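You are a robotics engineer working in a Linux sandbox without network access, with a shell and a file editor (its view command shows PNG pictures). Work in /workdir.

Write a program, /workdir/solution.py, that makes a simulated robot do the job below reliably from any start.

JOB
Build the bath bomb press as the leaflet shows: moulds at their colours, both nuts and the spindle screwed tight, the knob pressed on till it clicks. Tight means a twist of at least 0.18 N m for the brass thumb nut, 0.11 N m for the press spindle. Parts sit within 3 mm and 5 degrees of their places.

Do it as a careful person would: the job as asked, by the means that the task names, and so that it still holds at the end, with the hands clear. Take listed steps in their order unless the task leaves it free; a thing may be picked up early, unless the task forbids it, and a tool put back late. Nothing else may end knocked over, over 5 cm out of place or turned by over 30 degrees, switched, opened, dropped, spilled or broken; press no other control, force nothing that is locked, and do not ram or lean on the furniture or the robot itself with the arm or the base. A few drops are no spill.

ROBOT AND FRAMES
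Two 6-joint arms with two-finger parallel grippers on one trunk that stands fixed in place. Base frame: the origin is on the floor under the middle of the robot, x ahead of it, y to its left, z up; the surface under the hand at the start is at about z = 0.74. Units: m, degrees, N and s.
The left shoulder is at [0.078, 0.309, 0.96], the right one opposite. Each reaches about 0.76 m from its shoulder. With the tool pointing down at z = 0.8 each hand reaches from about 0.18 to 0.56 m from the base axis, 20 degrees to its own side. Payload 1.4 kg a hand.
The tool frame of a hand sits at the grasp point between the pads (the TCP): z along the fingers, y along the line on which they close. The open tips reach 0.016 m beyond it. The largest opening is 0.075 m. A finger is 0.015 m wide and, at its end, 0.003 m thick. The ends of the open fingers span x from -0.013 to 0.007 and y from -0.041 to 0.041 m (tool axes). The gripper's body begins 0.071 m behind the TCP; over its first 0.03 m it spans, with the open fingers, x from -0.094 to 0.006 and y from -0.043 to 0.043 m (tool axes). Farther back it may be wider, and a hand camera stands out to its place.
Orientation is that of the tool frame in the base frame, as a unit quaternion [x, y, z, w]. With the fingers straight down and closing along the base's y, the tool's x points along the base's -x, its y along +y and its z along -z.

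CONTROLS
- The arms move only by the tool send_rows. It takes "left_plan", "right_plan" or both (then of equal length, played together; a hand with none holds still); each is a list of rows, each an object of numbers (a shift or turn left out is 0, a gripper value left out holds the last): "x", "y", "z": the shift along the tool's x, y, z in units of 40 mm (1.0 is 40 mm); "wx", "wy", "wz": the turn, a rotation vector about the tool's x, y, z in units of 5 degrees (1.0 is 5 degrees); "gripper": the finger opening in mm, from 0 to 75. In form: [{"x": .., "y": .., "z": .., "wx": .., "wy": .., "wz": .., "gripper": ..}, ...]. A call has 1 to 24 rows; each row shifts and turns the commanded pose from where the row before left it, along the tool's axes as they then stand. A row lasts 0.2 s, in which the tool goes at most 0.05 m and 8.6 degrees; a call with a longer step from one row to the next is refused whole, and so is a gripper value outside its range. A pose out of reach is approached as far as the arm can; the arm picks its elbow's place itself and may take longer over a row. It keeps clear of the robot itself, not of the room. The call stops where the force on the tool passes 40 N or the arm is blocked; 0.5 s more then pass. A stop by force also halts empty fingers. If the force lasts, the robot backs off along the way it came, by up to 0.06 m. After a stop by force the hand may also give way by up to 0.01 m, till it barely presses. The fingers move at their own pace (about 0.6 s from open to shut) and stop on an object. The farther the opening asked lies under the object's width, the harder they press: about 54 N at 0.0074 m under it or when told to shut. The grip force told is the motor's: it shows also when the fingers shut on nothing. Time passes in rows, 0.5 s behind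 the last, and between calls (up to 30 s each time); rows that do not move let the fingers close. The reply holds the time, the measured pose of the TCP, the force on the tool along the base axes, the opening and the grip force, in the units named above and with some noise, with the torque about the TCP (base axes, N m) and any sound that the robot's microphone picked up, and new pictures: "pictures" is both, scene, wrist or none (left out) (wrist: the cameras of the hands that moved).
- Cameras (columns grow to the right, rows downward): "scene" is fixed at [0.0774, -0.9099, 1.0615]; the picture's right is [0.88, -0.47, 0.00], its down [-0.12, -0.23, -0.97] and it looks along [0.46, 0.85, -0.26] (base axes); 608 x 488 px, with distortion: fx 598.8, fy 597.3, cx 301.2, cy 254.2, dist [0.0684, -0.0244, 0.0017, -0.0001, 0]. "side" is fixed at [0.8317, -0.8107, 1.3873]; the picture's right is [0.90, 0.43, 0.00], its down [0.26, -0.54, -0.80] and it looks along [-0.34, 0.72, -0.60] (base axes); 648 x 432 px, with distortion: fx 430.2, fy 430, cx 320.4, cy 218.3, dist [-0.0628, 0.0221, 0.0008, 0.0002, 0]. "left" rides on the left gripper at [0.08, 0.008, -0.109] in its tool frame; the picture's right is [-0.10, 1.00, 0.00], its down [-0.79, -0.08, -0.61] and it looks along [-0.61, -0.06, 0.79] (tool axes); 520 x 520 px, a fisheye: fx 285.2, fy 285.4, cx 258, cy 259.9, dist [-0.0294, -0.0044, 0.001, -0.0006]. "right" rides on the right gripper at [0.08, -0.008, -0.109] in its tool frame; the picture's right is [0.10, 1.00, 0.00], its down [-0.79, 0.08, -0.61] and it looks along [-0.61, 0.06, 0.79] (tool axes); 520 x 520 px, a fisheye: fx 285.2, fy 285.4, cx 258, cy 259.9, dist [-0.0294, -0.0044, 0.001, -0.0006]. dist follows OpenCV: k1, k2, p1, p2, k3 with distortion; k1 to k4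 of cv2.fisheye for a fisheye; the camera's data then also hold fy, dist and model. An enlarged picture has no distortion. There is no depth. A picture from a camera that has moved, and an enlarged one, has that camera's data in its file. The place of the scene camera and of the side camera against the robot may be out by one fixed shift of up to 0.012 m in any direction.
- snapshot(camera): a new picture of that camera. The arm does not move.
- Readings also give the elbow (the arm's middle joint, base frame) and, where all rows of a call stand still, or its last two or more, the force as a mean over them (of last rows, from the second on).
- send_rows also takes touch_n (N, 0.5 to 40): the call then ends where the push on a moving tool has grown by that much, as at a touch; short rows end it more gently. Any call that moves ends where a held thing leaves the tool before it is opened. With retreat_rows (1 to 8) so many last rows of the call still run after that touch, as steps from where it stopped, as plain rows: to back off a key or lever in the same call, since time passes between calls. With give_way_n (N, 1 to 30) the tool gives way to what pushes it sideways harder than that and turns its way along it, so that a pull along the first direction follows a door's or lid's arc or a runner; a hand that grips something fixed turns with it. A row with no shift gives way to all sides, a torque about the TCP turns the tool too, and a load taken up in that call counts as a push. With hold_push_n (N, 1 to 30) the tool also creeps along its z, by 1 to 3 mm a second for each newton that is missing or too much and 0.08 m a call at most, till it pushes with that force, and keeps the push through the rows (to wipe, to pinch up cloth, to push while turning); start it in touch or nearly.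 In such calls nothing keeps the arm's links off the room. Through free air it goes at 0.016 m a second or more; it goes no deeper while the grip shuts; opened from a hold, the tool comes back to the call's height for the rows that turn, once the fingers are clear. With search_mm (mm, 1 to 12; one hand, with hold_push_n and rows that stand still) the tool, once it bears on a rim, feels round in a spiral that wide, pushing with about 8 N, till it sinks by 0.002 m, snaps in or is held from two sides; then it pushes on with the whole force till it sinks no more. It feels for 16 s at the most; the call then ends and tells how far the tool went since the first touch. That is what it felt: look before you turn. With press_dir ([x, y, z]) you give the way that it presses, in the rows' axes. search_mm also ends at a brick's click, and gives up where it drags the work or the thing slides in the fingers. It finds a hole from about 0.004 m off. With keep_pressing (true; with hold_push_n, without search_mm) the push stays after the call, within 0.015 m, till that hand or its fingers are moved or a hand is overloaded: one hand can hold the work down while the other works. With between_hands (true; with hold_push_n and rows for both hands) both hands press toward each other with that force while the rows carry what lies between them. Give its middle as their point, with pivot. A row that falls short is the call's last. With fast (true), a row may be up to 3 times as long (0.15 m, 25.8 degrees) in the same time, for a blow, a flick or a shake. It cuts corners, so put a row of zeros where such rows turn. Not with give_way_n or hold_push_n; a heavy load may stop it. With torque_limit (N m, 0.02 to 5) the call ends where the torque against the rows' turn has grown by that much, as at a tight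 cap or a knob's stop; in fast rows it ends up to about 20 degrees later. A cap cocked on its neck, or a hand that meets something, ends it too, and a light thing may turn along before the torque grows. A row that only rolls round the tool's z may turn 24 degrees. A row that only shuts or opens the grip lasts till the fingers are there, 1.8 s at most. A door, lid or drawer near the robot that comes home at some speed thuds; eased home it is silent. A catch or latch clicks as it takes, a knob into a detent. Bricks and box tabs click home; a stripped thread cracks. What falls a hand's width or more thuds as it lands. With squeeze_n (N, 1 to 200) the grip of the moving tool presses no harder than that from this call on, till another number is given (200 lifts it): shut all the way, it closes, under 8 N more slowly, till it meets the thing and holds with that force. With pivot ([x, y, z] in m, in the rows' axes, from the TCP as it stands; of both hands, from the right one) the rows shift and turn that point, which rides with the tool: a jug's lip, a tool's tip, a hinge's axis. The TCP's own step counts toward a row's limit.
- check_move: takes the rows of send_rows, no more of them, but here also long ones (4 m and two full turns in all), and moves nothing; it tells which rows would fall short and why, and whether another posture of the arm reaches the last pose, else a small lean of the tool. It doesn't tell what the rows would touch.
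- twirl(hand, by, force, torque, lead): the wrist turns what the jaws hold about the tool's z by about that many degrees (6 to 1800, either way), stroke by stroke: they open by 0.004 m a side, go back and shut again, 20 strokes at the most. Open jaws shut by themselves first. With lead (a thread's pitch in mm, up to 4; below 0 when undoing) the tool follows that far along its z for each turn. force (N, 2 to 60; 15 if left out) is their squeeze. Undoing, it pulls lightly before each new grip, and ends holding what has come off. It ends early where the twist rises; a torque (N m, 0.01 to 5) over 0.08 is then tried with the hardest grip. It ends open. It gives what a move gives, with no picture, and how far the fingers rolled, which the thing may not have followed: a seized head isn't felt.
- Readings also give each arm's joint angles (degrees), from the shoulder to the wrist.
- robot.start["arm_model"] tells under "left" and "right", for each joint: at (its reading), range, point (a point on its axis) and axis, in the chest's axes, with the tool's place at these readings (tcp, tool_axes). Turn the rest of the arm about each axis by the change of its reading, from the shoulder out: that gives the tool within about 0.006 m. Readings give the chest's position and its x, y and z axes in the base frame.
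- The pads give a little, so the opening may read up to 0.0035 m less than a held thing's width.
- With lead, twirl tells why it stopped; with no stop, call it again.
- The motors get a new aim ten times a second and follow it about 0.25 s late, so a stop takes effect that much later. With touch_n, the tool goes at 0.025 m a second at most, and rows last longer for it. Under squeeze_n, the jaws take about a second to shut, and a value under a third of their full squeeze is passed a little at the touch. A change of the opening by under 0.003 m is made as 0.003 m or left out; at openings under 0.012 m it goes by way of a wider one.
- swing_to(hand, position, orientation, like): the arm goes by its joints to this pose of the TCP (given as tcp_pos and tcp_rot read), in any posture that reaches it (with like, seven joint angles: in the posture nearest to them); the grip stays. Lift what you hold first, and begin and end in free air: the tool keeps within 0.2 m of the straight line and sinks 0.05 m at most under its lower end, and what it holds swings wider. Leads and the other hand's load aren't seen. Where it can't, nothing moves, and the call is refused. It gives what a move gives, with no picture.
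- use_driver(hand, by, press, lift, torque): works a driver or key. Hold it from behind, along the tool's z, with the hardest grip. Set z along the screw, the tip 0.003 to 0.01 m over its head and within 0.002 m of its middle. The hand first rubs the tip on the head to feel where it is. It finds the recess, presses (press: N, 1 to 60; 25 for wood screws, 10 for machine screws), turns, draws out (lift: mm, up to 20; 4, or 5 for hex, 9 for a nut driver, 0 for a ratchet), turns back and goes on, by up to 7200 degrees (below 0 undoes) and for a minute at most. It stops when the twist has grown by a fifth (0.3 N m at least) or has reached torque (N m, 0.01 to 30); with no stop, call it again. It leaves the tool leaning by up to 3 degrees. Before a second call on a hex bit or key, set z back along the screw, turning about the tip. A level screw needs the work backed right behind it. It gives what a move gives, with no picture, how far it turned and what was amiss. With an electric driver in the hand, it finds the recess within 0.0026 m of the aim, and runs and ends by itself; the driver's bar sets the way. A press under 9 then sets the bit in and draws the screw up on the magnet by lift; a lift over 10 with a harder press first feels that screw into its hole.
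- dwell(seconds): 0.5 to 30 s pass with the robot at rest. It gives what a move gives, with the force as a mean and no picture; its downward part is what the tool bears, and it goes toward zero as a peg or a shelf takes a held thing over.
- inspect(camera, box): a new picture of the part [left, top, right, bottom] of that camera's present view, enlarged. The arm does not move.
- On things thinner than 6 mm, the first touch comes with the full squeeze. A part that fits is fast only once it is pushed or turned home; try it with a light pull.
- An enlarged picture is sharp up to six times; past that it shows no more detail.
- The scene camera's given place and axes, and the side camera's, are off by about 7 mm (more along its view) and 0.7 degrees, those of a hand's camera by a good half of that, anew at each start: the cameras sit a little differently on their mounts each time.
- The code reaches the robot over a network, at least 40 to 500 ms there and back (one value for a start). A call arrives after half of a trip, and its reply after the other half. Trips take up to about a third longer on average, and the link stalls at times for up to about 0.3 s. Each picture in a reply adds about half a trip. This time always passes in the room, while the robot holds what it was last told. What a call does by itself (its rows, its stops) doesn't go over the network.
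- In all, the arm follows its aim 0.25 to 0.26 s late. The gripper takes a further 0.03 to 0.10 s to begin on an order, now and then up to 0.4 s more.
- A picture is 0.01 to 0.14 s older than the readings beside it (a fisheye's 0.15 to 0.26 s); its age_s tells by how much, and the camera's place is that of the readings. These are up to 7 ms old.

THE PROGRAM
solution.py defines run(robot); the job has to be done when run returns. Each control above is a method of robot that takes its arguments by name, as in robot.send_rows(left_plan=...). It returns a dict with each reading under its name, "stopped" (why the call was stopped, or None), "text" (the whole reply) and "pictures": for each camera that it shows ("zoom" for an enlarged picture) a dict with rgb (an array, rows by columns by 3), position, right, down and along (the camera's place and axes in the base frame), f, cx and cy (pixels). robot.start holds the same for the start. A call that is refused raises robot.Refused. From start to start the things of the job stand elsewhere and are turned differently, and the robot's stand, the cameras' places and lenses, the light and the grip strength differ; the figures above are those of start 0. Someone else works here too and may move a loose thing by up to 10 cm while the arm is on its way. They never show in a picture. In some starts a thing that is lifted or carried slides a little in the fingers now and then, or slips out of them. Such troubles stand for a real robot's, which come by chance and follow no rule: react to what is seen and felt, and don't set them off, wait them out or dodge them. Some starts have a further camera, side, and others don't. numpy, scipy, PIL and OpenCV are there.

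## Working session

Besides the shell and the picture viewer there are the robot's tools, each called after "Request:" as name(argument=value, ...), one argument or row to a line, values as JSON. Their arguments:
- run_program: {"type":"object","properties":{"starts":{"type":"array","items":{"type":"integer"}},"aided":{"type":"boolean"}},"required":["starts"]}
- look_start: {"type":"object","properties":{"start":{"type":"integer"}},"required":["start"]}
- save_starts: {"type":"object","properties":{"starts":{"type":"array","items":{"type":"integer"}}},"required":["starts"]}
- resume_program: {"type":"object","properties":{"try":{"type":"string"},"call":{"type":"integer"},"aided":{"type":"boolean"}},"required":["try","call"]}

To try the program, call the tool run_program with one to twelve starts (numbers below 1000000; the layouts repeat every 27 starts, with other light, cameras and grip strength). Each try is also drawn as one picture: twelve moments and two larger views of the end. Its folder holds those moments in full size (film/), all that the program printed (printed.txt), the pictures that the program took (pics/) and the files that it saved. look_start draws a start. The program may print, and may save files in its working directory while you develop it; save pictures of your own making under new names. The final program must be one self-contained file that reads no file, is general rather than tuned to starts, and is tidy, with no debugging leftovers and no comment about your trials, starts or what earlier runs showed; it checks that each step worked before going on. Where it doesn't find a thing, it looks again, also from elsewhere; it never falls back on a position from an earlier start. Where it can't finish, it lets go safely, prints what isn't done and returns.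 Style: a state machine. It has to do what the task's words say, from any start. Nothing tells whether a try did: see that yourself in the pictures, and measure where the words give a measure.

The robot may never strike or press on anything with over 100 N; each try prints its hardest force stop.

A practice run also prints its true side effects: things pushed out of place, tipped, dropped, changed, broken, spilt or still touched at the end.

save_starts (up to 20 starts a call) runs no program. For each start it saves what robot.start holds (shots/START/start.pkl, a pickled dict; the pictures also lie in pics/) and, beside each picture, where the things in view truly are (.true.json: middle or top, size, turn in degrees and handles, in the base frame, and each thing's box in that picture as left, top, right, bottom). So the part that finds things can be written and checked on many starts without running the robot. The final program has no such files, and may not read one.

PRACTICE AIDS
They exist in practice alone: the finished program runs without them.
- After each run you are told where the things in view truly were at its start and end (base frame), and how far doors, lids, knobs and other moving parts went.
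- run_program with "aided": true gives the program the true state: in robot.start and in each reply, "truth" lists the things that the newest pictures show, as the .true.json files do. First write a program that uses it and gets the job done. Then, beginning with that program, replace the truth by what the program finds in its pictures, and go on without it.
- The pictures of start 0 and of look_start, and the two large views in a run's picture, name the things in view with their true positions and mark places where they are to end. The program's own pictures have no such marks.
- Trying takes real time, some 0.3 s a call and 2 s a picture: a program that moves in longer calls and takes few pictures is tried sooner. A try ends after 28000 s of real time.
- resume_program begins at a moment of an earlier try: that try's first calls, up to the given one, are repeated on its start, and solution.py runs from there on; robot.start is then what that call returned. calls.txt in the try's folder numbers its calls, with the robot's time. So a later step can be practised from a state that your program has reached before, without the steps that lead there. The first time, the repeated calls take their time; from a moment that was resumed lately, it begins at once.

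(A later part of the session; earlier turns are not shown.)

```bash
cd /workdir; cat src/p3_arm.py src/p4_world.py
```

```text
# ---------------------------------------------------------------- arms

JOINTS = [0, 1, 3, 4, 5, 6]
LINK_MASS = np.array([0, 1.4, 1.0, 0.45, 0.4, 0.7])
FLEX = np.array([0, 0.04, 0.2, 0.4, 1.5, 0]) * DEG
FRICTION = np.array([0.13, 0.3, 0.25, 0.22, 0.16, 0.16]) * DEG


class Arm:
    """One arm: its joints as read and as commanded, and where its tool truly is.

    errors holds joint offsets, link flex per N m, drift with posture, and the stand's twist.
    """

    def __init__(self, start, side):
        model, chest = start['arm_model'][side], np.array(start['chest position'])
        self.side = side
        self.rest = np.radians(model['at'])[JOINTS]
        self.limits = np.radians(model['range'])[JOINTS]
        self.points = np.array(model['point'])[JOINTS] + chest
        self.axes = unit(np.array(model['axis'])[JOINTS])
        self.skews = np.array([skew(axis) for axis in self.axes])
        self.rest_tool = pose(Rotation.from_matrix(np.transpose(model['tool_axes'])).as_matrix(),
                              np.array(model['tcp']) + chest)
        self.errors = np.concatenate([np.zeros(6), FLEX, np.zeros(12)])
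        self.held = None
        self.read(start)
        self.aim = self.seen_from = self.q
        self.lag = np.zeros(6)

    def read(self, reply):
        self.reading = pose(Rotation.from_quat(reply[self.side + '_tcp_rot']).as_matrix(),
                            reply[self.side + '_tcp_pos'])
        self.q = self.joints_for(self.reading, np.radians(reply[self.side + '_joint angles'])[JOINTS],
                                 margin=-0.2)[0]
        self.opening = reply[self.side + '_grip_width']

    def chain(self, q):
        """The tool's pose and each joint's axis and place at these angles."""
        angle = (q - self.rest)[:, None, None]
        links = np.tile(np.eye(4), (6, 1, 1))
        links[:, :3, :3] += np.sin(angle) * self.skews + (1 - np.cos(angle)) * self.skews @ self.skews
        links[:, :3, 3] = self.points - np.einsum('jab,jb->ja', links[:, :3, :3], self.points)
        for j in range(1, 6):
            links[j] = links[j - 1] @ links[j]
        axes = np.einsum('jab,jb->ja', links[:, :3, :3], self.axes)
        points = np.einsum('jab,jb->ja', links[:, :3, :3], self.points) + links[:, :3, 3]
        return links[5] @ self.rest_tool, axes, points

    def weight_torques(self, q):
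        tool, axes, points = self.chain(q)
        middles = np.vstack([(points[:4] + points[1:5]) / 2, points[5], carry(tool, np.array([-0.04, 0, -0.1]))])
        load = self.held.shape.mass if self.held else 0.0
        mass = np.cumsum(LINK_MASS[::-1])[::-1] + load
        moment = np.cumsum((LINK_MASS[:, None] * middles)[::-1], 0)[::-1] + load * tool[:3, 3]
        lever = moment - mass[:, None] * points
        return 9.81 * (axes[:, 1] * lever[:, 0] - axes[:, 0] * lever[:, 1])

    def bend(self, q):
        return self.errors[:6] + self.errors[6:12] * self.weight_torques(q) + self.errors[12:18]

    def pose(self, q=None):
        q = self.q if q is None else q
        return from_twist(self.errors[18:]) @ self.chain(q + self.bend(q))[0]

    def jacobian(self, size):
        _, axes, points = self.chain(self.q + self.bend(self.q))
        screws = adjoint(from_twist(self.errors[18:])) @ np.hstack([np.cross(points, axes), axes]).T
        result = np.zeros((6, size))
        result[:, self.block] = np.hstack([screws, screws * self.weight_torques(self.q), screws, np.eye(6)])
        return result

    def nudge(self, step):
        self.errors += step

    def joints_for(self, target, q, margin=3 * DEG):
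        """Joint angles that put the unbent arm's tool at target, and how far they miss it."""
        for _ in range(30):
            tool, axes, points = self.chain(q)
            miss = np.concatenate([target[:3, 3] - tool[:3, 3], 0.2 * to_twist(target @ inverse(tool))[3:]])
            if norm(miss) < 2e-5:
                break
            slope = np.hstack([np.cross(axes, tool[:3, 3] - points), 0.2 * axes]).T
            step = slope.T @ np.linalg.solve(slope @ slope.T + (1e-6 + 0.02 * miss @ miss) * np.eye(6), miss)
            q = np.clip(q + step * min(1, 0.5 / abs(step).max()), self.limits[:, 0] + margin, self.limits[:, 1] - margin)
        return q, norm(miss)

    def solve(self, target, q=None):
        """Readings at which the tool is truly at target; None if that is out of easy reach."""
        target = inverse(from_twist(self.errors[18:])) @ target
        wrist = carry(target @ inverse(self.rest_tool), self.points[5])
        if norm(wrist - self.points[1]) > 0.6:
            return None
        bent, miss = self.joints_for(target, self.rest if q is None else q, margin=-5 * DEG)
        q = bent - self.bend(bent - self.errors[:6])
        return q if miss < 0.1 * MM and self.ease(q) > 0 else None

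    def ease(self, q):
        """How far the joints are from their limits and the elbow from being stretched."""
        return min((q - self.limits[:, 0]).min() - 2 * DEG, (self.limits[:, 1] - q).min() - 2 * DEG, q[2] - 30 * DEG)

    def rows(self, path):
        """Rows that lead the command through these joint angles, one row each."""
        rows, before = [], self.chain(self.aim)[0]
        for self.aim in path:
            after = self.chain(self.aim)[0]
            step = to_twist(inverse(before) @ after) / spread(40, 5)
            rows.append(dict(zip(('x', 'y', 'z', 'wx', 'wy', 'wz'), step.tolist())))
            before = after
        return rows

    def lengths(self, path):
        """How far the tool goes on each leg of a path, turns counted in."""
        tools = [self.chain(q)[0] for q in path]
        steps = np.array([to_twist(inverse(a) @ b) for a, b in itertools.pairwise(tools)])
        return np.maximum(norm(steps[:, :3]), 0.27 * norm(steps[:, 3:]))

    def spaced(self, corners, shares):
        """The joints at these shares of a path's length, and that length."""
        path = np.vstack([np.linspace(a, b, 2 + int(abs(b - a).max() / (8 * DEG))) for a, b in itertools.pairwise(corners)])
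        marks = np.append(0, np.cumsum(self.lengths(path) + 1e-7))
        return np.column_stack([np.interp(shares * marks[-1], marks, joint) for joint in path.T]), marks[-1]


# ---------------------------------------------------------------- what is known

ARM_DOUBT = np.concatenate([np.array([0.7, 0.7, 0.7, 3.5, 3.5, 3.5, 0, 0.03, 0.1, 0.3, 1.0, 0]) * DEG,
                            np.array([0.05, 0.05, 0.07, 0.12, 0.12, 0.12]) * DEG, spread(18, 1.2)])
DRIFT = slice(12, 18)


class Body:
    """A thing or a camera: its pose on its parent, which is an arm, another body or the room."""

    def __init__(self, name, shape, parent, local):
        self.name, self.shape, self.parent, self.local = name, shape, parent, local
        self.fit = None

    def pose(self):
        return self.parent.pose() @ self.local if self.parent else self.local

    def jacobian(self, size):
        result = self.parent.jacobian(size) if self.parent else np.zeros((6, size))
        result[:, self.block] += adjoint(self.pose())
        return result

    def nudge(self, step):
        self.local = self.local @ from_twist(step)

    def scatter(self, doubt):
        return scatter(self.local, doubt, np.array([0, 0, 8 * MM]) if isinstance(self.parent, Arm) else None)


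def scatter(place, doubt, pivot=None):
    """The covariance of a pose that is in doubt along its parent's axes and about a pivot."""
    root = adjoint(inverse(place) @ shift(place[:3, 3] if pivot is None else pivot)) * doubt
    return root @ root.T


@dataclass
class Fit:
    """A thing's pose before a camera, how firmly the picture fixes it, and the share of edges found."""
    placed: np.ndarray
    firmness: np.ndarray
    pull: np.ndarray
    share: float
    colour: float
    count: int
    surprise: float

    def merit(self):
        return self.share * min(1, 0.3 + self.colour) - 0.005 * self.surprise


class World:
    """The filter over both arms, their cameras and all things."""

    def __init__(self, start):
        self.members, self.things, self.cov = [], [], np.zeros((0, 0))
        self.arms = [Arm(start, side) for side in ('left', 'right')]
        for arm in self.arms:
            picture = start['pictures'][arm.side]
            axes = Rotation.from_matrix(np.transpose([picture[key] for key in ('right', 'down', 'along')])).as_matrix()
            self.enrol(arm, ARM_DOUBT)
            arm.camera = self.enrol(Body('camera', None, arm, inverse(arm.reading) @ pose(axes, picture['position'])),
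                                    spread((3, 3, 5), 0.3))
            arm.hand = self.enrol(Body('hand', hand_shape(arm.opening), arm, pose()), np.zeros(6))

    def enrol(self, member, doubt):
        member.block = slice(len(self.cov), len(self.cov) + len(doubt))
        self.cov = np.pad(self.cov, (0, len(doubt)))
        self.members.append(member)
        self.doubt(member, doubt)
        return member

    def doubt(self, member, more):
        self.cov[member.block, member.block] += np.diag(np.square(more))

    def add(self, name, place, cov):
        body = self.enrol(Body(name, SHAPES[name], None, place), np.zeros(6))
        self.cov[body.block, body.block] = cov
        self.things.append(body)
        return body

    def forget(self, body):
        self.things.remove(body)
        self.members.remove(body)
        kept = np.concatenate([np.arange(len(self.cov))[member.block] for member in self.members])
        self.cov, start = self.cov[np.ix_(kept, kept)], 0
        for member in self.members:
            member.block = slice(start, start + member.block.stop - member.block.start)
            start = member.block.stop

    def loosen(self, body, doubt):
        self.cov[body.block, body.block] += body.scatter(doubt)

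    def hand_over(self, body, parent):
        """Gives a body another parent and keeps all that is known of its pose."""
        body.local, slope = self.relation(body, parent)
        body.parent = parent
        self.cov[body.block] = slope @ self.cov
        self.cov[:, body.block] = self.cov @ slope.T

    def relation(self, body, frame):
        """A body's pose in a frame, and how it changes with the filter's state."""
        place, slope = body.pose(), body.jacobian(len(self.cov))
        if frame is None:
            return place, adjoint(inverse(place)) @ slope
        return inverse(frame.pose()) @ place, adjoint(inverse(place)) @ (slope - frame.jacobian(len(self.cov)))

    def learn(self, body, frame, measured, firmness, pull=np.zeros(6)):
        """The iterated Kalman update for a measured pose of body in frame."""
        total = np.zeros(len(self.cov))
        for _ in range(5):
            placed, slope = self.relation(body, frame)
            link = self.cov @ slope.T
            gain = link @ np.linalg.inv(np.eye(6) + firmness @ slope @ link)
            step = gain @ (firmness @ (slope @ total - to_twist(inverse(measured) @ placed)) + pull) - total
            total += step
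            for member in self.members:
                member.nudge(step[member.block])
            if abs(step).max() < 2e-3:
                break
        self.cov -= gain @ firmness @ link.T
        self.cov = (self.cov + self.cov.T) / 2

    def drift(self, arm):
        """Lets the part of an arm's error that depends on its posture fade as the arm moves."""
        kept = np.exp(-norm(arm.q - arm.seen_from) / (30 * DEG) - 0.02)
        block = np.arange(len(self.cov))[arm.block][DRIFT]
        arm.errors[DRIFT] *= kept
        arm.seen_from = arm.q
        self.cov[block] *= kept
        self.cov[:, block] *= kept
        self.cov[block, block] += (1 - kept ** 2) * ARM_DOUBT[DRIFT] ** 2

    def absorb(self, view, arm, watched):
        """Fits the fingers and every thing in view to a picture; each thing keeps its fit.

        watched tells by how much some things may have shifted since they were last seen.
        """
        self.drift(arm)
        for each in self.arms:
            each.hand.shape = hand_shape(each.opening, each is not arm)
        view.arm, view.q = arm, arm.q
        view.screens = [(inverse(arm.camera.pose()) @ each.hand.pose(), each.hand.shape) for each in self.arms]
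        if not arm.held:
            self.match(view, arm.hand)
            view.screens[self.arms.index(arm)] = inverse(arm.camera.local), arm.hand.shape
        eye = arm.camera.pose()[:3, 3]
        for thing in sorted(self.things, key=lambda t: (norm(t.pose()[:3, 3] - eye) + 0.1) / len(t.shape.edges) ** 0.5):
            self.match(view, thing, watched.get(thing))

    def match(self, view, body, slack=None):
        camera, bare = view.arm.camera, body is view.arm.hand
        placed, slope = self.relation(body, camera)
        cov = slope @ self.cov @ slope.T
        screens = [] if bare else view.screens + self.screens(camera.pose(), body)
        body.fit = fit_shape(view, body.shape, placed, cov, screens, bare)
        if slack is not None:
            other = fit_shape(view, body.shape, placed, cov + body.scatter(slack), screens)
            if other and other.merit() > max(0.45, body.fit.merit() + 0.06 if body.fit else 0):
                note('  shifted', body.name, to_twist(inverse(placed) @ other.placed) / spread(1, 1), body.fit and round(body.fit.merit(), 2), round(other.merit(), 2))  # dev
                self.loosen(body, slack)
                body.fit = other
        if body.fit and body.fit.merit() > 0.4:
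            self.learn(body, camera, body.fit.placed, body.fit.firmness, body.fit.pull)

    def screens(self, camera, but=None):
        return [(inverse(camera) @ thing.pose(), thing.shape) for thing in self.things if thing is not but]

    def find(self, names, views, upset=False):
        """Searches the pictures for things that stand about, or that lie upset, and adds those found."""
        for view in views:
            view.eye = view.arm.pose(view.q) @ view.arm.camera.local
        wanted, claims = list(names), []

        def accept(merit, name, place, cov):
            if name in wanted and not self.taken(SHAPES[name], place):
                note('  found', name, round(merit, 2), place[:3, 3] / MM, place[:3, 2])  # dev
                self.add(name, place, cov)
                wanted.remove(name)

        for name in dict.fromkeys(names):
            shape, rests = SHAPES[name], resting_poses(name, upset)
            leads = [lead for view in views for lead in self.sweep(view, shape, rests, names.count(name) + 2)]
            for place in distinct(leads, 20):
                if name in wanted and not self.taken(shape, place):
                    merit, *where = self.evidence(shape, place, spread(3, (0.5, 0.5, 5 * (upset or not shape.round))), views)
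                    if 0.3 < merit < 0.7:
                        merit, *where = max((merit, *where), self.evidence(shape, place, spread((4, 4, 5), 6), views),
                                            key=lambda claim: claim[0])
                    claims.append((merit, name, *where))
                    if merit > 0.7:
                        accept(*claims.pop())
        for claim in sorted(claims, key=lambda claim: -claim[0]):
            if claim[0] > 0.52:
                accept(*claim)

    def sweep(self, view, shape, rests, count):
        """The likeliest places of a shape on the table by one picture, with their rates."""
        leads, screens = [], view.screens + self.screens(view.eye)
        steps = grid(*[np.arange(-28, 29, 4) * MM] * 2, [0])
        tint = view.chart(2)[8 + shape.colours[0]]
        for tile in grid(np.arange(0.24, 0.75, 0.06), np.arange(-0.69, 0.52, 0.06), [0]):
            for rest in rests if norm(tile + TABLE * Z - view.eye[:3, 3]) < 0.42 else ():
                placed = inverse(view.eye) @ shift(tile) @ rest
                moves = np.hstack([steps @ rest[:3, :3], 0 * steps])
                pixels = view.project(carry(placed, shape.spots[::3] + moves[::2, None, :3]))
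                if (view.sample(tint, pixels)[..., 0] * view.inside(pixels)).mean(1).max() < 0.25:
                    continue
                edges, spots, colours = visible(view, shape, placed, screens)
                if len(edges) >= 0.3 * len(shape.edges) and len(spots) >= 4:
                    rates = view.rate(placed, moves, edges[::1 + len(edges) // 90], spots, colours, 2)
                    leads += [(rates[i], shift(tile + steps[i]) @ rest) for i in peaks(steps, rates, 10 * MM, 2, 0.8)]
        free = (lead for lead in sorted(leads, key=lambda lead: -lead[0]) if not self.taken(shape, lead[1]))
        leads = list(itertools.islice(free, 5 * count))
        return [(max(rate for rate, other in leads if other is place), place) for place in distinct(leads, count)]

    def evidence(self, shape, guess, doubt, views):
        """How well all pictures together bear out a shape near a guess, and its pose and covariance by them."""
        prior = np.linalg.inv(scatter(guess, doubt + 1e-4, carry(guess, shape.middle)))
        place, cov, unsure = guess, np.linalg.inv(prior), spread(1.5, 0.5) ** 2
        for _ in range(2):
            fits = [(view, fit_shape(view, shape, inverse(view.eye) @ place, cov, view.screens + self.screens(view.eye)))
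                    for view in views]
            fits = [(view, fit) for view, fit in fits if fit]
            weights = np.array([fit.count / norm(fit.placed[:3, 3]) ** 3 for _, fit in fits])
            merit = weights @ [fit.merit() for _, fit in fits] / (weights.sum() + 1e-9)
            if merit < 0.3:
                break
            firmness, pull = prior.copy(), prior @ to_twist(inverse(place) @ guess)
            for view, fit in fits:
                soften = np.linalg.inv(np.eye(6) + fit.firmness * unsure) * (fit.merit() > 0.8 * merit)
                firmness += soften @ fit.firmness
                pull += soften @ (fit.firmness @ to_twist(inverse(place) @ view.eye @ fit.placed) + fit.pull)
            place, cov = place @ from_twist(np.linalg.solve(firmness, pull)), np.linalg.inv(firmness) + np.diag(unsure)
        return merit, place, cov

    def taken(self, shape, place):
        """Whether a part at this place would stand well inside another one."""
        core = carry(place, (shape.cloud + shape.middle) / 2)
        return shape.mass and any(other.shape.gap(carry(inverse(other.pose()), core)).min() < -2 * MM
                                  for other in self.things if other.shape.mass
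                                  and norm(carry(other.pose(), other.shape.middle) - core[0]) < shape.radius + other.shape.radius)


def distinct(leads, count):
    """The places of the best leads that lie apart."""
    if not leads:
        return []
    rates, places = np.array([rate for rate, _ in leads]), np.array([place[:3, 3] for _, place in leads])
    return [leads[i][1] for i in peaks(places, rates, 6 * MM, count, 0.4)]


def resting_poses(name, upset):
    """The ways a thing may stand on the table over the origin, or else the ways it may lie upset."""
    shape = SHAPES[name]
    if not upset:
        lift = {'plate': 15, 'bar': 15, 'spindle': 4, 'base': 19}.get(name, 2 * bool(shape.mass)) * MM
        yaws = (0, 20, 40) if name == 'knob' else (0,) if shape.round else range(-8, 9, 4)
        return [pose(turn(yaw * DEG * Z), (0, 0, TABLE + lift)) for yaw in yaws]
    out = norm(shape.cloud[:, :2]) if shape.round else shape.cloud[:, 0]
    hull, rests = ConvexHull(np.column_stack([np.append(out, -out), np.tile(shape.cloud[:, 2], 2)]).round(5)), []
    for (across, up, height), ends in zip(hull.equations, hull.points[hull.simplices]):
        if across > -0.01 and norm(ends[0] - ends[1]) > 9 * MM and not (shape.reversible and up > 0.99):
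            lying = pose(turn(np.arctan2(across, -up) * Y), (0, 0, TABLE + 3 * MM - height))
            lying[:2, 3] -= carry(lying, shape.middle)[:2]
            yaws = (0,) if shape.round and abs(up) > 0.99 else range(0, 180 if shape.reversible else 360, 12 if shape.round else 6)
            rests += [pose(turn(yaw * DEG * Z)) @ lying for yaw in yaws]
    return rests


def visible(view, shape, placed, screens, bare=False):
    """The edge points, spots and spots' colours of a shape that the camera should see."""
    eye = inverse(placed)[:3, 3]
    edges = shape.outline(eye)
    points = np.vstack([edges[:, :3], shape.spots])
    ahead = carry(placed, points)
    shown = view.inside(view.project(ahead)) & (ahead[:, 2] > 0.02)
    if shown.any() and not bare:
        shown &= ~shape.hides(points, eye, -0.2 * MM)
        sight = carry(placed, shape.middle)
        for where, other in screens:
            middle = carry(where, other.middle)
            along = np.clip(middle @ sight / (sight @ sight), 0, 1)
            if norm(middle - along * sight) < other.radius + along * shape.radius + 5 * MM:
                local = inverse(where)
                shown[shown] = ~other.hides(carry(local, ahead[shown]), local[:3, 3], 0.8 * MM)
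    return edges[shown[:len(edges)]], shape.spots[shown[len(edges):]], shape.colours[shown[len(edges):]]


def fit_shape(view, shape, placed, cov, screens, bare=False):
    """The best fit of a shape near a pose that is known to cov; None if too little of it shows."""
    cov = cov + np.diag(spread(0.1, 0.02) ** 2)
    seen = visible(view, shape, placed, screens, bare)
    if len(seen[0]) < 20:
        return None
    fits = []
    for move in likely_moves(view, placed, cov, *seen):
        start = placed @ from_twist(move)
        if norm(move[:3]) > 3 * MM:
            seen = visible(view, shape, start, screens, bare)
        if len(seen[0]) >= 20:
            fits.append(refine(view, start, placed, cov, *seen))
    return max(fits, key=Fit.merit, default=None)


def likely_moves(view, placed, cov, edges, spots, colours):
    """A beam search, coarse to fine, along the ways in which the outline is most in doubt."""
    edges = edges[::1 + len(edges) // 130]
    root = np.linalg.cholesky(cov)
    _, pixels, ways = np.linalg.svd(view.trace(placed, edges)[2] @ root / np.sqrt(len(edges)), full_matrices=False)
    if pixels[0] < 0.8:
        return np.zeros((1, 6))
    step = 1.0
    while np.prod(2 * (3 * pixels // step) + 1) > 8000:
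        step *= 2
    beam, reach = np.zeros((1, 6)), 3 * pixels // step
    while step >= 1:
        tries = (beam[:, None] + grid(*(np.arange(-n, n + 1) for n in reach)) * step / (pixels + 1e-9)).reshape(-1, 6)
        rates = view.rate(placed, tries @ ways @ root.T, edges, spots, colours, max(step / 2, 1)) * np.exp(-0.01 * norm(tries) ** 2)
        beam = tries[peaks(tries * pixels, rates, max(1.5 * step, 2.5), 8 if step > 1 else 3, 0.85)]
        step /= 2
        reach = 1 * (2 * pixels > step)
    return beam @ ways @ root.T


def peaks(places, rates, apart, count, floor):
    """Indices of the highest rates that lie apart and reach a share of the best."""
    chosen, free = [], rates >= floor * rates.max()
    while free.any() and len(chosen) < count:
        chosen.append(np.where(free, rates, -1).argmax())
        free &= norm(places - places[chosen[-1]]) > apart
    return chosen


def refine(view, placed, expected, cov, edges, spots, colours):
    """Draws an outline onto the picture's edges."""
    prior = np.linalg.inv(cov)
    for reach in (3, 2, 1.5):
        pixels, normals, slope = view.trace(placed, edges)
        offsets, strength = view.nearest_edges(pixels, normals, reach)
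        trust = np.minimum(strength / 0.5, 1) * (strength > 0.12) / (0.7 ** 2 + (0.4 * MM * norm(slope[:, :3])) ** 2)
        strayed, step = to_twist(inverse(expected) @ placed), np.zeros(6)
        for _ in range(4):
            weighted = slope.T * trust / (1 + ((offsets - slope @ step) / (0.35 * reach)) ** 2)
            step = np.linalg.solve(prior + weighted @ slope, weighted @ offsets - prior @ strayed)
        placed, offsets = placed @ from_twist(step), offsets - slope @ step
    soften = np.linalg.inv(np.eye(6) + weighted @ slope * spread(0.12, 0.05) ** 2)
    shades = np.round(view.project(carry(placed, spots))).astype(int).clip(0, view.size - 1)
    return Fit(placed, soften @ weighted @ slope, soften @ weighted @ offsets,
               share=np.mean((strength > 0.15) * np.exp(-(offsets / 1.1) ** 4)),
               colour=view.chart(1)[8 + colours, shades[:, 1], shades[:, 0]].mean() if len(spots) else 1.0,
               count=len(edges), surprise=(strayed + step) @ prior @ (strayed + step))
```

```bash
cd /workdir; cat src/p5_plan.py src/p6_rig.py src/p7_job.py
```

```text
# ---------------------------------------------------------------- planning

FAR = 30 * MM


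class Room:
    """What an arm must keep clear of: the table, the things and the other hand."""

    def __init__(self, world, arm, but=()):
        placed = [(thing.pose(), thing.shape) for thing in world.things if thing is not arm.held and thing not in but]
        placed += [(other.pose(), hand_shape(other.opening)) for other in world.arms if other not in (arm, *but)]
        clouds = [carry(place, shape.cloud) for place, shape in placed]
        self.solids = [(inverse(place), shape) for place, shape in placed]
        self.cloud = np.vstack(clouds)
        self.low = np.array([cloud.min(0) for cloud in clouds]) - FAR
        self.high = np.array([cloud.max(0) for cloud in clouds]) + FAR

    def gaps(self, place, shape):
        """Points on or near a shape at this place, and how much room there is at each."""
        own = carry(place, shape.cloud)
        gaps = np.minimum(own[:, 2] - TABLE, FAR)
        for k in np.flatnonzero(((own.max(0) > self.low) & (own.min(0) < self.high)).all(1)):
            near = ((own > self.low[k]) & (own < self.high[k])).all(1)
            local, other = self.solids[k]
            gaps[near] = np.minimum(gaps[near], other.gap(carry(local, own[near])))
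        others = self.cloud[((self.cloud > own.min(0) - FAR) & (self.cloud < own.max(0) + FAR)).all(1)]
        return np.vstack([own, others]), np.append(gaps, shape.gap(carry(inverse(place), others)))

    def margin(self, tool, opening):
        """The hand's room, as a multiple of how far each part of it may stray."""
        points, gaps = self.gaps(tool, hand_shape(opening))
        return (gaps / (2.5 * MM + 0.05 * np.minimum(norm(points - tool[:3, 3]), 0.12))).min()

    def gap(self, arm, q, opening):
        """The least room round the hand and its load."""
        tool = arm.pose(q)
        movers = [(tool, hand_shape(opening))] + ([(tool @ arm.held.local, arm.held.shape)] if arm.held else [])
        return min(self.gaps(*mover)[1].min() for mover in movers)


def raised(arm, q, height):
    """The joints with the tool at least that high, turned as it is, and drawn in as far as needed."""
    tool = arm.pose(q)
    if tool[2, 3] >= height:
        return q
    inward = unit((arm.points[0] - tool[:3, 3]) * (1, 1, 0))
    for pull in np.arange(0, 0.25, 0.02):
        higher = arm.solve(shift(pull * inward + (height - tool[2, 3]) * Z) @ tool, q)
        if higher is not None:
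            return higher
    return q


def route(room, arm, goal, opening):
    """The corners of a way to the goal: as low as leaves enough room."""
    ends = [room.gap(arm, q, opening) - 2 * MM for q in (arm.q, goal)]
    best = -np.inf, None
    for height in (0, 0.86, 0.9, 0.94, 0.97, 1.0, 1.04):
        corners = [arm.q, raised(arm, arm.q, height), raised(arm, goal, height), goal]
        spare = 0
        for (a, b), need in zip(itertools.pairwise(corners), (ends[0], FAR, ends[1])):
            count = int(arm.spaced([a, b], np.zeros(1))[1] / (20 * MM))
            for share in (np.arange(count) + 1) / (count + 1):
                beyond = np.array([share, 1 - share]) * count * 20 * MM
                easing = min(np.array(ends) + 0.3 * beyond) if not height else FAR
                spare = min(spare, room.gap(arm, a + share * (b - a), opening) - min(need, easing, 22 * MM))
        if spare > best[0] + 2 * MM:
            best = spare, corners[1:]
        if spare == 0:
            break
    note('  route', arm.side, round(arm.pose(best[1][0])[2, 3], 3), round(best[0] / MM, 1))  # dev
    return best[1]


@dataclass
class Grip:
    """Where the pads take a part: their height on it, how far ahead of the TCP, and the part's width there."""
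    height: float
    ahead: float
    width: float
    lift: float = 15

    def hold(self, heading, tilt, lean=0.0):
        """The tool's pose in the part's frame."""
        return shift(self.height * MM * Z) @ pose(aimed(heading, tilt, lean)) @ shift(-self.ahead * MM * Z)

    def opening(self):
        return min(self.width + 14, 75) * MM


GRIPS = {'mould': Grip(21, 5.5, 43.8), 'cap': Grip(30.5, 10.5, 54), 'sleeve': Grip(41, 4.5, 54.8), 'tube': Grip(56.5, 9, 21, 22),
         'nut': Grip(10.5, 11.5, 29), 'spindle': Grip(43, 8.5, 28, 44), 'knob': Grip(17, 9.5, 50),
         'plate': Grip(5, 10.5, 44), 'bar': Grip(7, 9.5, 30), 'base': Grip(84, 6, 12)}
TURNS = [pose(turn(angle * DEG * Z)) for angle in range(0, 360, 15)]


def grip_of(name):
    return GRIPS['mould' if 'lower' in name else 'cap' if 'upper' in name else name]


def backed(tool, distance):
    return tool @ shift(-distance * Z)


def best_turn(room, arm, place, hold, opening, rise, turns=TURNS):
    """The best way to turn a hold about a part's axis, so that the hand can go straight up by rise.

    Gives its worth, below zero if there is none, and the turn.
    """
    best = -1.0, None
    for spin in turns:
        tool = place @ spin @ hold
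        column = [tool, backed(tool, 35 * MM), shift(rise * Z) @ tool]
        q, worth = None, np.inf
        for each in column if tool[2, 2] < -0.3 else ():
            q = arm.solve(each, q)
            worth = -1 if q is None else min(worth, (arm.ease(q) / DEG - 3) / 4)
            if worth < max(best[0], 0):
                break
        else:
            if q is not None:
                worth = min(worth, 2.5, *(room.margin(each, opening) for each in column))
                best = max(best, (worth - 0.2 * abs(q[5]) / np.pi, spin), key=lambda choice: choice[0])
    return best


# ---------------------------------------------------------------- moving and looking

SLIP = spread((2, 0.3, 3), (1, 5, 1))
NUDGE = spread((4, 4, 0.3), (0.3, 0.3, 2))


class Trouble(Exception):
    """A move has not gone as planned."""


class Rig:
    """The robot, and what it has learnt of itself and of the things."""

    def __init__(self, robot):
        self.robot, self.world = robot, World(robot.start)
        self.left, self.right = self.arms = self.world.arms
        self.watched = {}

    def call(self, control, **arguments):
        try:
            reply = getattr(self.robot, control)(**arguments)
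        except self.robot.Refused as refusal:
            raise Trouble(str(refusal)) from refusal
        for arm in self.arms:
            if arm.side + '_tcp_pos' in reply:
                arm.read(reply)
        return reply

    def send(self, plans, **options):
        """Sends rows for one or both arms; gives why they were stopped, if they were."""
        for first in range(0, max(map(len, plans.values())), 24):
            rows = {arm.side + '_plan': plan[first:first + 24] for arm, plan in plans.items()}
            stopped = self.call('send_rows', **rows, **options)['stopped']
            if stopped:
                note('  stopped:', stopped)  # dev
                for arm in plans:
                    arm.aim, arm.lag = arm.q, np.zeros(6)
                return stopped

    def glide(self, ways, pace, opening=None):
        """Takes arms through joint angles, starting and ending gently, at up to pace metres a row."""
        count = 1 + int(1.5 * max(arm.spaced([arm.aim, *way], np.zeros(1))[1] for arm, way in ways.items()) / pace + 0.7)
        shares = np.linspace(0, 1, count + 1)[1:]
        plans = {arm: arm.rows(arm.spaced([arm.aim, *way], shares ** 2 * (3 - 2 * shares))[0]) + [{}] for arm, way in ways.items()}
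        for plan in plans.values() if opening else ():
            plan[0]['gripper'] = opening / MM
        stopped = self.send(plans)
        if stopped:
            raise Trouble(stopped)

    def joints(self, arm, tool, near=None):
        q = arm.solve(tool, arm.q if near is None else near)
        q = arm.solve(tool) if q is None else q
        if q is None:
            raise Trouble('a pose is out of reach')
        return q

    def travel(self, arm, tool, opening=None):
        """Takes a hand to a pose, over whatever is in the way."""
        way = route(Room(self.world, arm), arm, self.joints(arm, tool), max(arm.opening, opening or 0))
        arm.lag = np.zeros(6)
        self.glide({arm: way}, 36 * MM, opening)

    def line(self, arm, tool, start=None):
        """Commands that take the tool straight to a pose."""
        start, way = arm.pose() if start is None else start, [arm.q]
        move = to_twist(inverse(start) @ tool)
        for share in np.linspace(0, 1, 2 + int(norm(move[:3]) / (10 * MM)))[1:]:
            way.append(self.joints(arm, start @ from_twist(share * move), way[-1]))
        return [q + arm.lag for q in way[1:]]

    def slide(self, arm, tool, pace=8 * MM):
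        self.glide({arm: self.line(arm, tool)}, pace)

    def settle(self, arm, tool, onward):
        """Brings the tool to a pose with all joints turning as they will for the onward move.

        Their friction then leaves the same lag every time, and the command can allow for it.
        """
        q = self.joints(arm, tool)
        ahead = self.joints(arm, shift(6 * MM * onward) @ tool, q) - q
        sense = np.where(ahead > -0.03 * DEG, 1, -1)
        if (np.sign(arm.lag) != sense).sum() > 1:
            arm.lag = sense * FRICTION
        for _ in range(3):
            self.glide({arm: [q + arm.lag - sense * np.maximum(abs(ahead), 3.5 * FRICTION)]}, 12 * MM)
            self.glide({arm: [q + arm.lag]}, 3 * MM)
            arm.lag = arm.aim - arm.q
            note('    settle', to_twist(inverse(tool) @ arm.pose()) / spread(1, 1), arm.lag * sense / DEG)  # dev
            if norm((arm.pose() - tool)[:3, 3]) < 0.6 * MM:
                break

    def grip(self, arms, opening):
        self.send({arm: [{'gripper': opening / MM}] for arm in arms})

    def look(self, arm):
        view = View(self.call('snapshot', camera=arm.side)['pictures'][arm.side])
        slack = {each.held: SLIP for each in self.arms if each.held}
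        self.world.absorb(view, arm, self.watched | slack)
        shown(self, view)  # dev
        return view

    def take(self, arm, part, grip):
        """Shuts the fingers on a part, which they centre and square up."""
        self.grip([arm], 0)
        note('  took', part.name, round(arm.opening / MM, 1))  # dev
        if abs(arm.opening / MM - grip.width + 1) > 6:
            raise Trouble(f'the fingers missed the {part.name}')
        arm.held = part
        self.world.hand_over(part, arm)
        self.world.loosen(part, spread((0.5, 3, 0.5), (3, 1, 0 if part.shape.round else 3)))
        points = grip.height * MM * Z + np.outer([-15 * MM, 15 * MM], Z if part.shape.round else Y)
        across = np.tile(part.local[1, :3], (2, 1))
        slope = np.hstack([across, np.cross(points, across)]) / (0.15 * MM)
        self.world.learn(part, arm, part.local, slope.T @ slope, -slope.T @ carry(part.local, points)[:, 1] / (0.15 * MM))

    def let_go(self, arm, onto):
        """Opens the fingers and draws them off the part."""
        part, arm.held = arm.held, None
        self.world.hand_over(part, onto)
        self.world.loosen(part, spread((1, 1, 2), (1.5, 1.5, 0.5)))
        self.grip([arm], min(arm.opening + 12 * MM, 75 * MM))
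        self.slide(arm, backed(arm.pose(), 32 * MM))


# ---------------------------------------------------------------- the job

WORK_PLACE = np.array([0.30, 0.0, TABLE + 19 * MM])
# Where the hands look from: x, y, z, heading and tilt.
LOOKOUTS = {'left': [(0.36, 0.22, 0.96, -40, 15), (0.42, 0.12, 0.95, -30, 15), (0.44, 0.08, 0.94, -75, 8),
                     (0.48, 0.19, 0.94, 0, 15), (0.49, 0.33, 0.94, 0, 15), (0.49, 0.31, 0.93, 45, 12)],
            'right': [(0.42, -0.13, 0.95, 10, 15), (0.44, -0.22, 0.94, 60, 5), (0.48, -0.34, 0.94, 0, 15),
                      (0.46, -0.50, 0.94, -10, 15), (0.49, -0.46, 0.93, -50, 12), (0.55, -0.46, 0.93, 0, 25)]}
REST = {'left': (0.29, 0.42, 0.97, 0, 0), 'right': (0.29, -0.42, 0.97, 0, 0)}


def lookout(x, y, z, heading, tilt):
    return pose(aimed(heading * DEG, tilt * DEG), (x, y, z))


@dataclass
class Step:
    """A part to fit: its seat on the base, the heights at which it meets a rim, and the step it centres on."""
    name: str
    y: float
    z: float
    rims: tuple
    on: 'Step' = None
    part: Body = None


def leaflet():
    lowers = [Step(colour + ' lower mould', y, -5, (0,)) for colour, y in POCKETS.items()][::-1]
    sleeves = [Step('sleeve', lower.y, 0, (25,), lower) for lower in lowers]
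    uppers = [Step(sleeve.on.name.replace('lower', 'upper'), sleeve.y, 26.2, (52,), sleeve) for sleeve in sleeves]
    tubes = [Step('tube', y, 0, (120, 97.4)) for y in (-POST, POST)]
    plate, bar = Step('plate', 0, 63, (120, 97.4)), Step('bar', 0, 97.4, (120,))
    nuts = [Step('nut', y, 111.4, (120,)) for y in (-POST, POST)]
    spindle = Step('spindle', 0, 76.4, (111.4,), bar)
    return [*lowers, *sleeves, *uppers, *tubes, plate, bar, *nuts, spindle, Step('knob', 0, 127.4, (137.4,), spindle)]


class Job(Rig):
    """The state machine: each state is a method that returns the next one."""

    def __init__(self, robot):
        super().__init__(robot)
        self.steps, self.base = leaflet(), None
        self.step = self.part = self.arm = self.hold = self.spot = None

    def missing(self):
        names = [step.name for step in self.steps] + ['cream tray', 'blue tray']
        for thing in self.world.things:
            if thing.name in names:
                names.remove(thing.name)
        return names

    def find(self, views):
        for late in (False, True):
            self.world.find([name for name in self.missing() if (name == 'spindle') == late], views)

    def survey(self):
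        self.base = self.world.add('base', shift((0.47, -0.08, WORK_PLACE[2])), np.diag(spread((15, 45, 0.1), (0.05, 0.05, 4)) ** 2))
        views = []
        for places in zip(*(LOOKOUTS[arm.side] for arm in self.arms)):
            self.glide({arm: [self.joints(arm, lookout(*place))] for arm, place in zip(self.arms, places)}, 36 * MM)
            views.append(self.look(self.right))
            if len(views) == 1 and not seen(self.base):
                self.base.nudge(np.append(np.zeros(3), np.pi * Z))
                views = [self.look(self.right)]
            views.append(self.look(self.left))
        self.find(views)
        note('missing', self.missing())  # dev
        return self.bring_base

    def park(self, arm):
        if norm((arm.pose() - lookout(*REST[arm.side]))[:3, 3]) > 20 * MM:
            self.travel(arm, lookout(*REST[arm.side]))

    def bring_base(self):
        """Both hands lift the base by its posts and set it down where both can work on it."""
        grip, start = GRIPS['base'], self.base.pose()
        flipped = start[1, 1] < 0
        goal = pose(turn(np.pi * flipped * Z), WORK_PLACE)
        self.watched, holds = {self.base: NUDGE}, {}
        for arm, side in zip(self.arms, (1, -1)):
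            post = shift(side * (-1 if flipped else 1) * POST * MM * Y)
            room, choices = Room(self.world, arm), []
            for tilt, heading in itertools.product(range(0, 31, 10), range(-90, 31, 15)):
                hold = post @ pose(turn(np.pi * flipped * Z)) @ grip.hold(side * heading * DEG, tilt * DEG)
                worth = min(best_turn(room, arm, place, hold, 40 * MM, 45 * MM, TURNS[:1])[0] for place in (start, goal))
                choices.append((worth - 0.02 * tilt - 0.004 * abs(heading), tilt, heading, hold))
            best = max(choices, key=lambda choice: choice[0])
            note('  post', arm.side, best[:3])  # dev
            holds[arm] = best[3]
            self.travel(arm, backed(self.base.pose() @ holds[arm], 60 * MM), 40 * MM)
            self.look(arm)
        for arm in self.arms:
            self.slide(arm, self.base.pose() @ holds[arm])
            self.look(arm)
            self.slide(arm, self.base.pose() @ holds[arm])
        self.grip(self.arms, 0)
        note('  posts', [arm.opening for arm in self.arms])  # dev
        start = self.base.pose()
        holds = {arm: inverse(start) @ arm.pose() for arm in self.arms}
        near = pose(goal[:3, :3], (goal[0, 3], start[1, 3], goal[2, 3]))
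        places = [start, shift(35 * MM * Z) @ start, shift(35 * MM * Z) @ near, shift(35 * MM * Z) @ goal, goal]
        for before, after in itertools.pairwise(places):
            self.glide({arm: self.line(arm, after @ holds[arm], before @ holds[arm]) for arm in self.arms}, 12 * MM)
        self.base.local = goal
        self.world.loosen(self.base, spread((5, 5, 0.3), (0.1, 0.1, 2)))
        self.grip(self.arms, 40 * MM)
        self.glide({arm: self.line(arm, backed(arm.pose(), 70 * MM)) for arm in self.arms}, 15 * MM)
        for arm in self.arms:
            self.look(arm)
        note('  base', self.base.local[:3, 3] / MM, bearing(self.base.local[:, 0]) / DEG)  # dev
        return self.choose

    def seat(self, step, height=None):
        """Where a step's part is to sit, or to hover with its foot at a height over the base."""
        place = np.array([0, step.y, step.z if height is None else height]) * MM
        if step.on:
            below = step.on.part.local
            place[:2] = (below[:3, 3] + below[:3, 2] * (step.rims[0] * MM - below[2, 3]) / below[2, 2])[:2]
        return self.base.pose() @ shift(place)

    def choose(self):
        """Picks the next step, the part for it, and how to take it there or to a spot on the way."""
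        self.step = step = next((step for step in self.steps if not step.part), None)
        if step is None or step.name == STOP_AT:
            return None
        parts = [thing for thing in self.world.things if thing.name == step.name and thing.parent is None]
        if not parts:
            raise Trouble(f'no {step.name} is in sight')
        self.part = part = min(parts, key=lambda part: norm((part.pose() - self.seat(step))[:3, 3]))
        grip, rise = grip_of(step.name), (step.rims[0] - step.z + 15) * MM
        rooms = {arm: Room(self.world, arm, [part, *self.arms]) for arm in self.arms}
        direct, staged = [], []
        for arm, tilt in itertools.product(self.arms, (0, 10, 20, 30, 40, 48, 55)):
            hold = grip.hold(0, tilt * DEG)
            worth, spin = best_turn(rooms[arm], arm, part.pose(), hold, grip.opening(), grip.lift * MM)
            if worth > 0:
                there = best_turn(rooms[arm], arm, self.seat(step), hold, grip.opening(), rise)[0]
                note('   ', arm.side, tilt, round(worth, 2), round(there, 2))  # dev
                staged.append((min(worth, 1.5) - 0.01 * tilt, arm, spin @ hold))
                if there > 0.7 and worth > 0.7:
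                    direct.append((min(worth, there, 1.5) - 0.01 * tilt, arm, spin @ hold))
        if not staged:
            raise Trouble(f'the {step.name} is out of reach')
        _, self.arm, self.hold = max(direct or staged, key=lambda choice: choice[0])
        self.spot = None if direct else self.free_spot(rooms[self.arm])
        return self.grasp

    def free_spot(self, room):
        """A clear place on the table where the part can be set down and taken again for its seat."""
        seat = self.seat(self.step)[:3, 3]
        taker = min(self.arms, key=lambda arm: norm(seat - arm.points[0]))
        spots = grid(np.arange(0.26, 0.5, 0.02), np.arange(-0.44, 0.45, 0.02), [TABLE])
        strain = np.max([abs(norm((spots - arm.points[0])[:, :2]) - 0.36) for arm in (taker, self.arm)], 0)
        for spot in spots[np.argsort(strain + 0.15 * norm(spots - seat))]:
            if norm((room.cloud - spot)[:, :2]).min() > self.part.shape.radius + 25 * MM and \
                    min(shape.gap(carry(local, spot[None]))[0] for local, shape in room.solids) > 0 and \
                    best_turn(room, self.arm, shift(spot), self.hold, grip_of(self.part.name).opening(), 30 * MM)[0] > 1:
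                return shift(spot)
        raise Trouble('there is no free spot on the table')

    def grasp(self):
        arm, part, grip = self.arm, self.part, grip_of(self.part.name)
        self.watched = {part: NUDGE}
        self.park(next(other for other in self.arms if other is not arm))
        self.travel(arm, backed(part.pose() @ self.hold, 60 * MM), grip.opening())
        self.look(arm)
        if not seen(part):
            raise Trouble(f'the {part.name} is not where it was')
        self.slide(arm, backed(part.pose() @ self.hold, 28 * MM), 12 * MM)
        self.look(arm)
        tool = part.pose() @ self.hold
        self.settle(arm, backed(tool, 24 * MM), tool[:3, 2])
        self.slide(arm, tool)
        self.look(arm)
        note('  at grasp', to_twist(inverse(part.pose() @ self.hold) @ arm.pose()) / spread(1, 1))  # dev
        self.take(arm, part, grip)
        self.watched = {}
        self.slide(arm, shift(grip.lift * MM * Z) @ arm.pose(), 8 * MM)
        self.look(arm)
        note('  in hand', to_twist(part.local @ self.hold) / spread(1, 1))  # dev
        return self.fit if self.spot is None else self.set_down

    def turned(self, place, rise):
        """The best turn about its axis for putting the held part at a place."""
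        arm = self.arm
        worth, spin = best_turn(Room(self.world, arm), arm, place, inverse(self.part.local), arm.opening + 12 * MM, rise)
        if worth < 0:
            raise Trouble(f'there is no room to put down the {self.part.name}')
        return spin

    def set_down(self):
        arm, part = self.arm, self.part
        place = self.spot @ self.turned(self.spot, 30 * MM)
        self.travel(arm, shift(30 * MM * Z) @ place @ inverse(part.local))
        self.look(arm)
        self.settle(arm, shift(8 * MM * Z) @ place @ inverse(part.local), -Z)
        self.slide(arm, shift(-2 * MM * Z) @ place @ inverse(part.local), 3 * MM)
        note('  set down', to_twist(inverse(place) @ part.pose()) / spread(1, 1))  # dev
        self.let_go(arm, None)
        self.look(arm)
        return self.choose

    def fit(self):
        arm, part, step = self.arm, self.part, self.step
        spin = self.turned(self.seat(step), (step.rims[0] - step.z + 15) * MM)

        def tool(height):
            return self.seat(step, height) @ spin @ inverse(part.local)

        def off(height):
            return to_twist(inverse(self.seat(step, height)) @ part.pose() @ inverse(spin)) / spread(1, 1)

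        self.watched = {self.base: NUDGE}
        self.travel(arm, tool(step.rims[0] + 15))
        self.look(arm)
        for rim in step.rims:
            for attempt in range(5):
                for _ in range(4):
                    self.settle(arm, tool(rim + 3), -Z)
                    self.look(arm)
                    note('  hover', off(rim + 3))  # dev
                    if norm(off(rim + 3)[:2]) < 0.5 and norm(off(rim + 3)[3:5]) < 1:
                        break
                depth = max(rim - 7, step.z - 1)
                self.slide(arm, tool(depth), 2 * MM)
                self.look(arm)
                note('  entered', off(depth))  # dev
                if off(rim)[2] < -3:
                    break
                self.slide(arm, tool(rim + 6))
            else:
                raise Trouble(f'the {part.name} does not go in')
            if rim != step.rims[-1]:
                self.slide(arm, tool(step.rims[-1] + 10))
        self.slide(arm, tool(step.z - 1), 5 * MM)
        self.look(arm)
        note('  seated', off(step.z))  # dev
        self.watched = {self.base: NUDGE, part: NUDGE}
        self.let_go(arm, self.base)
        self.look(arm)
        note('  left', off(step.z))  # dev
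        step.part = part
        return self.choose


def seen(thing):
    return thing.fit is not None and thing.fit.merit() > 0.5
```

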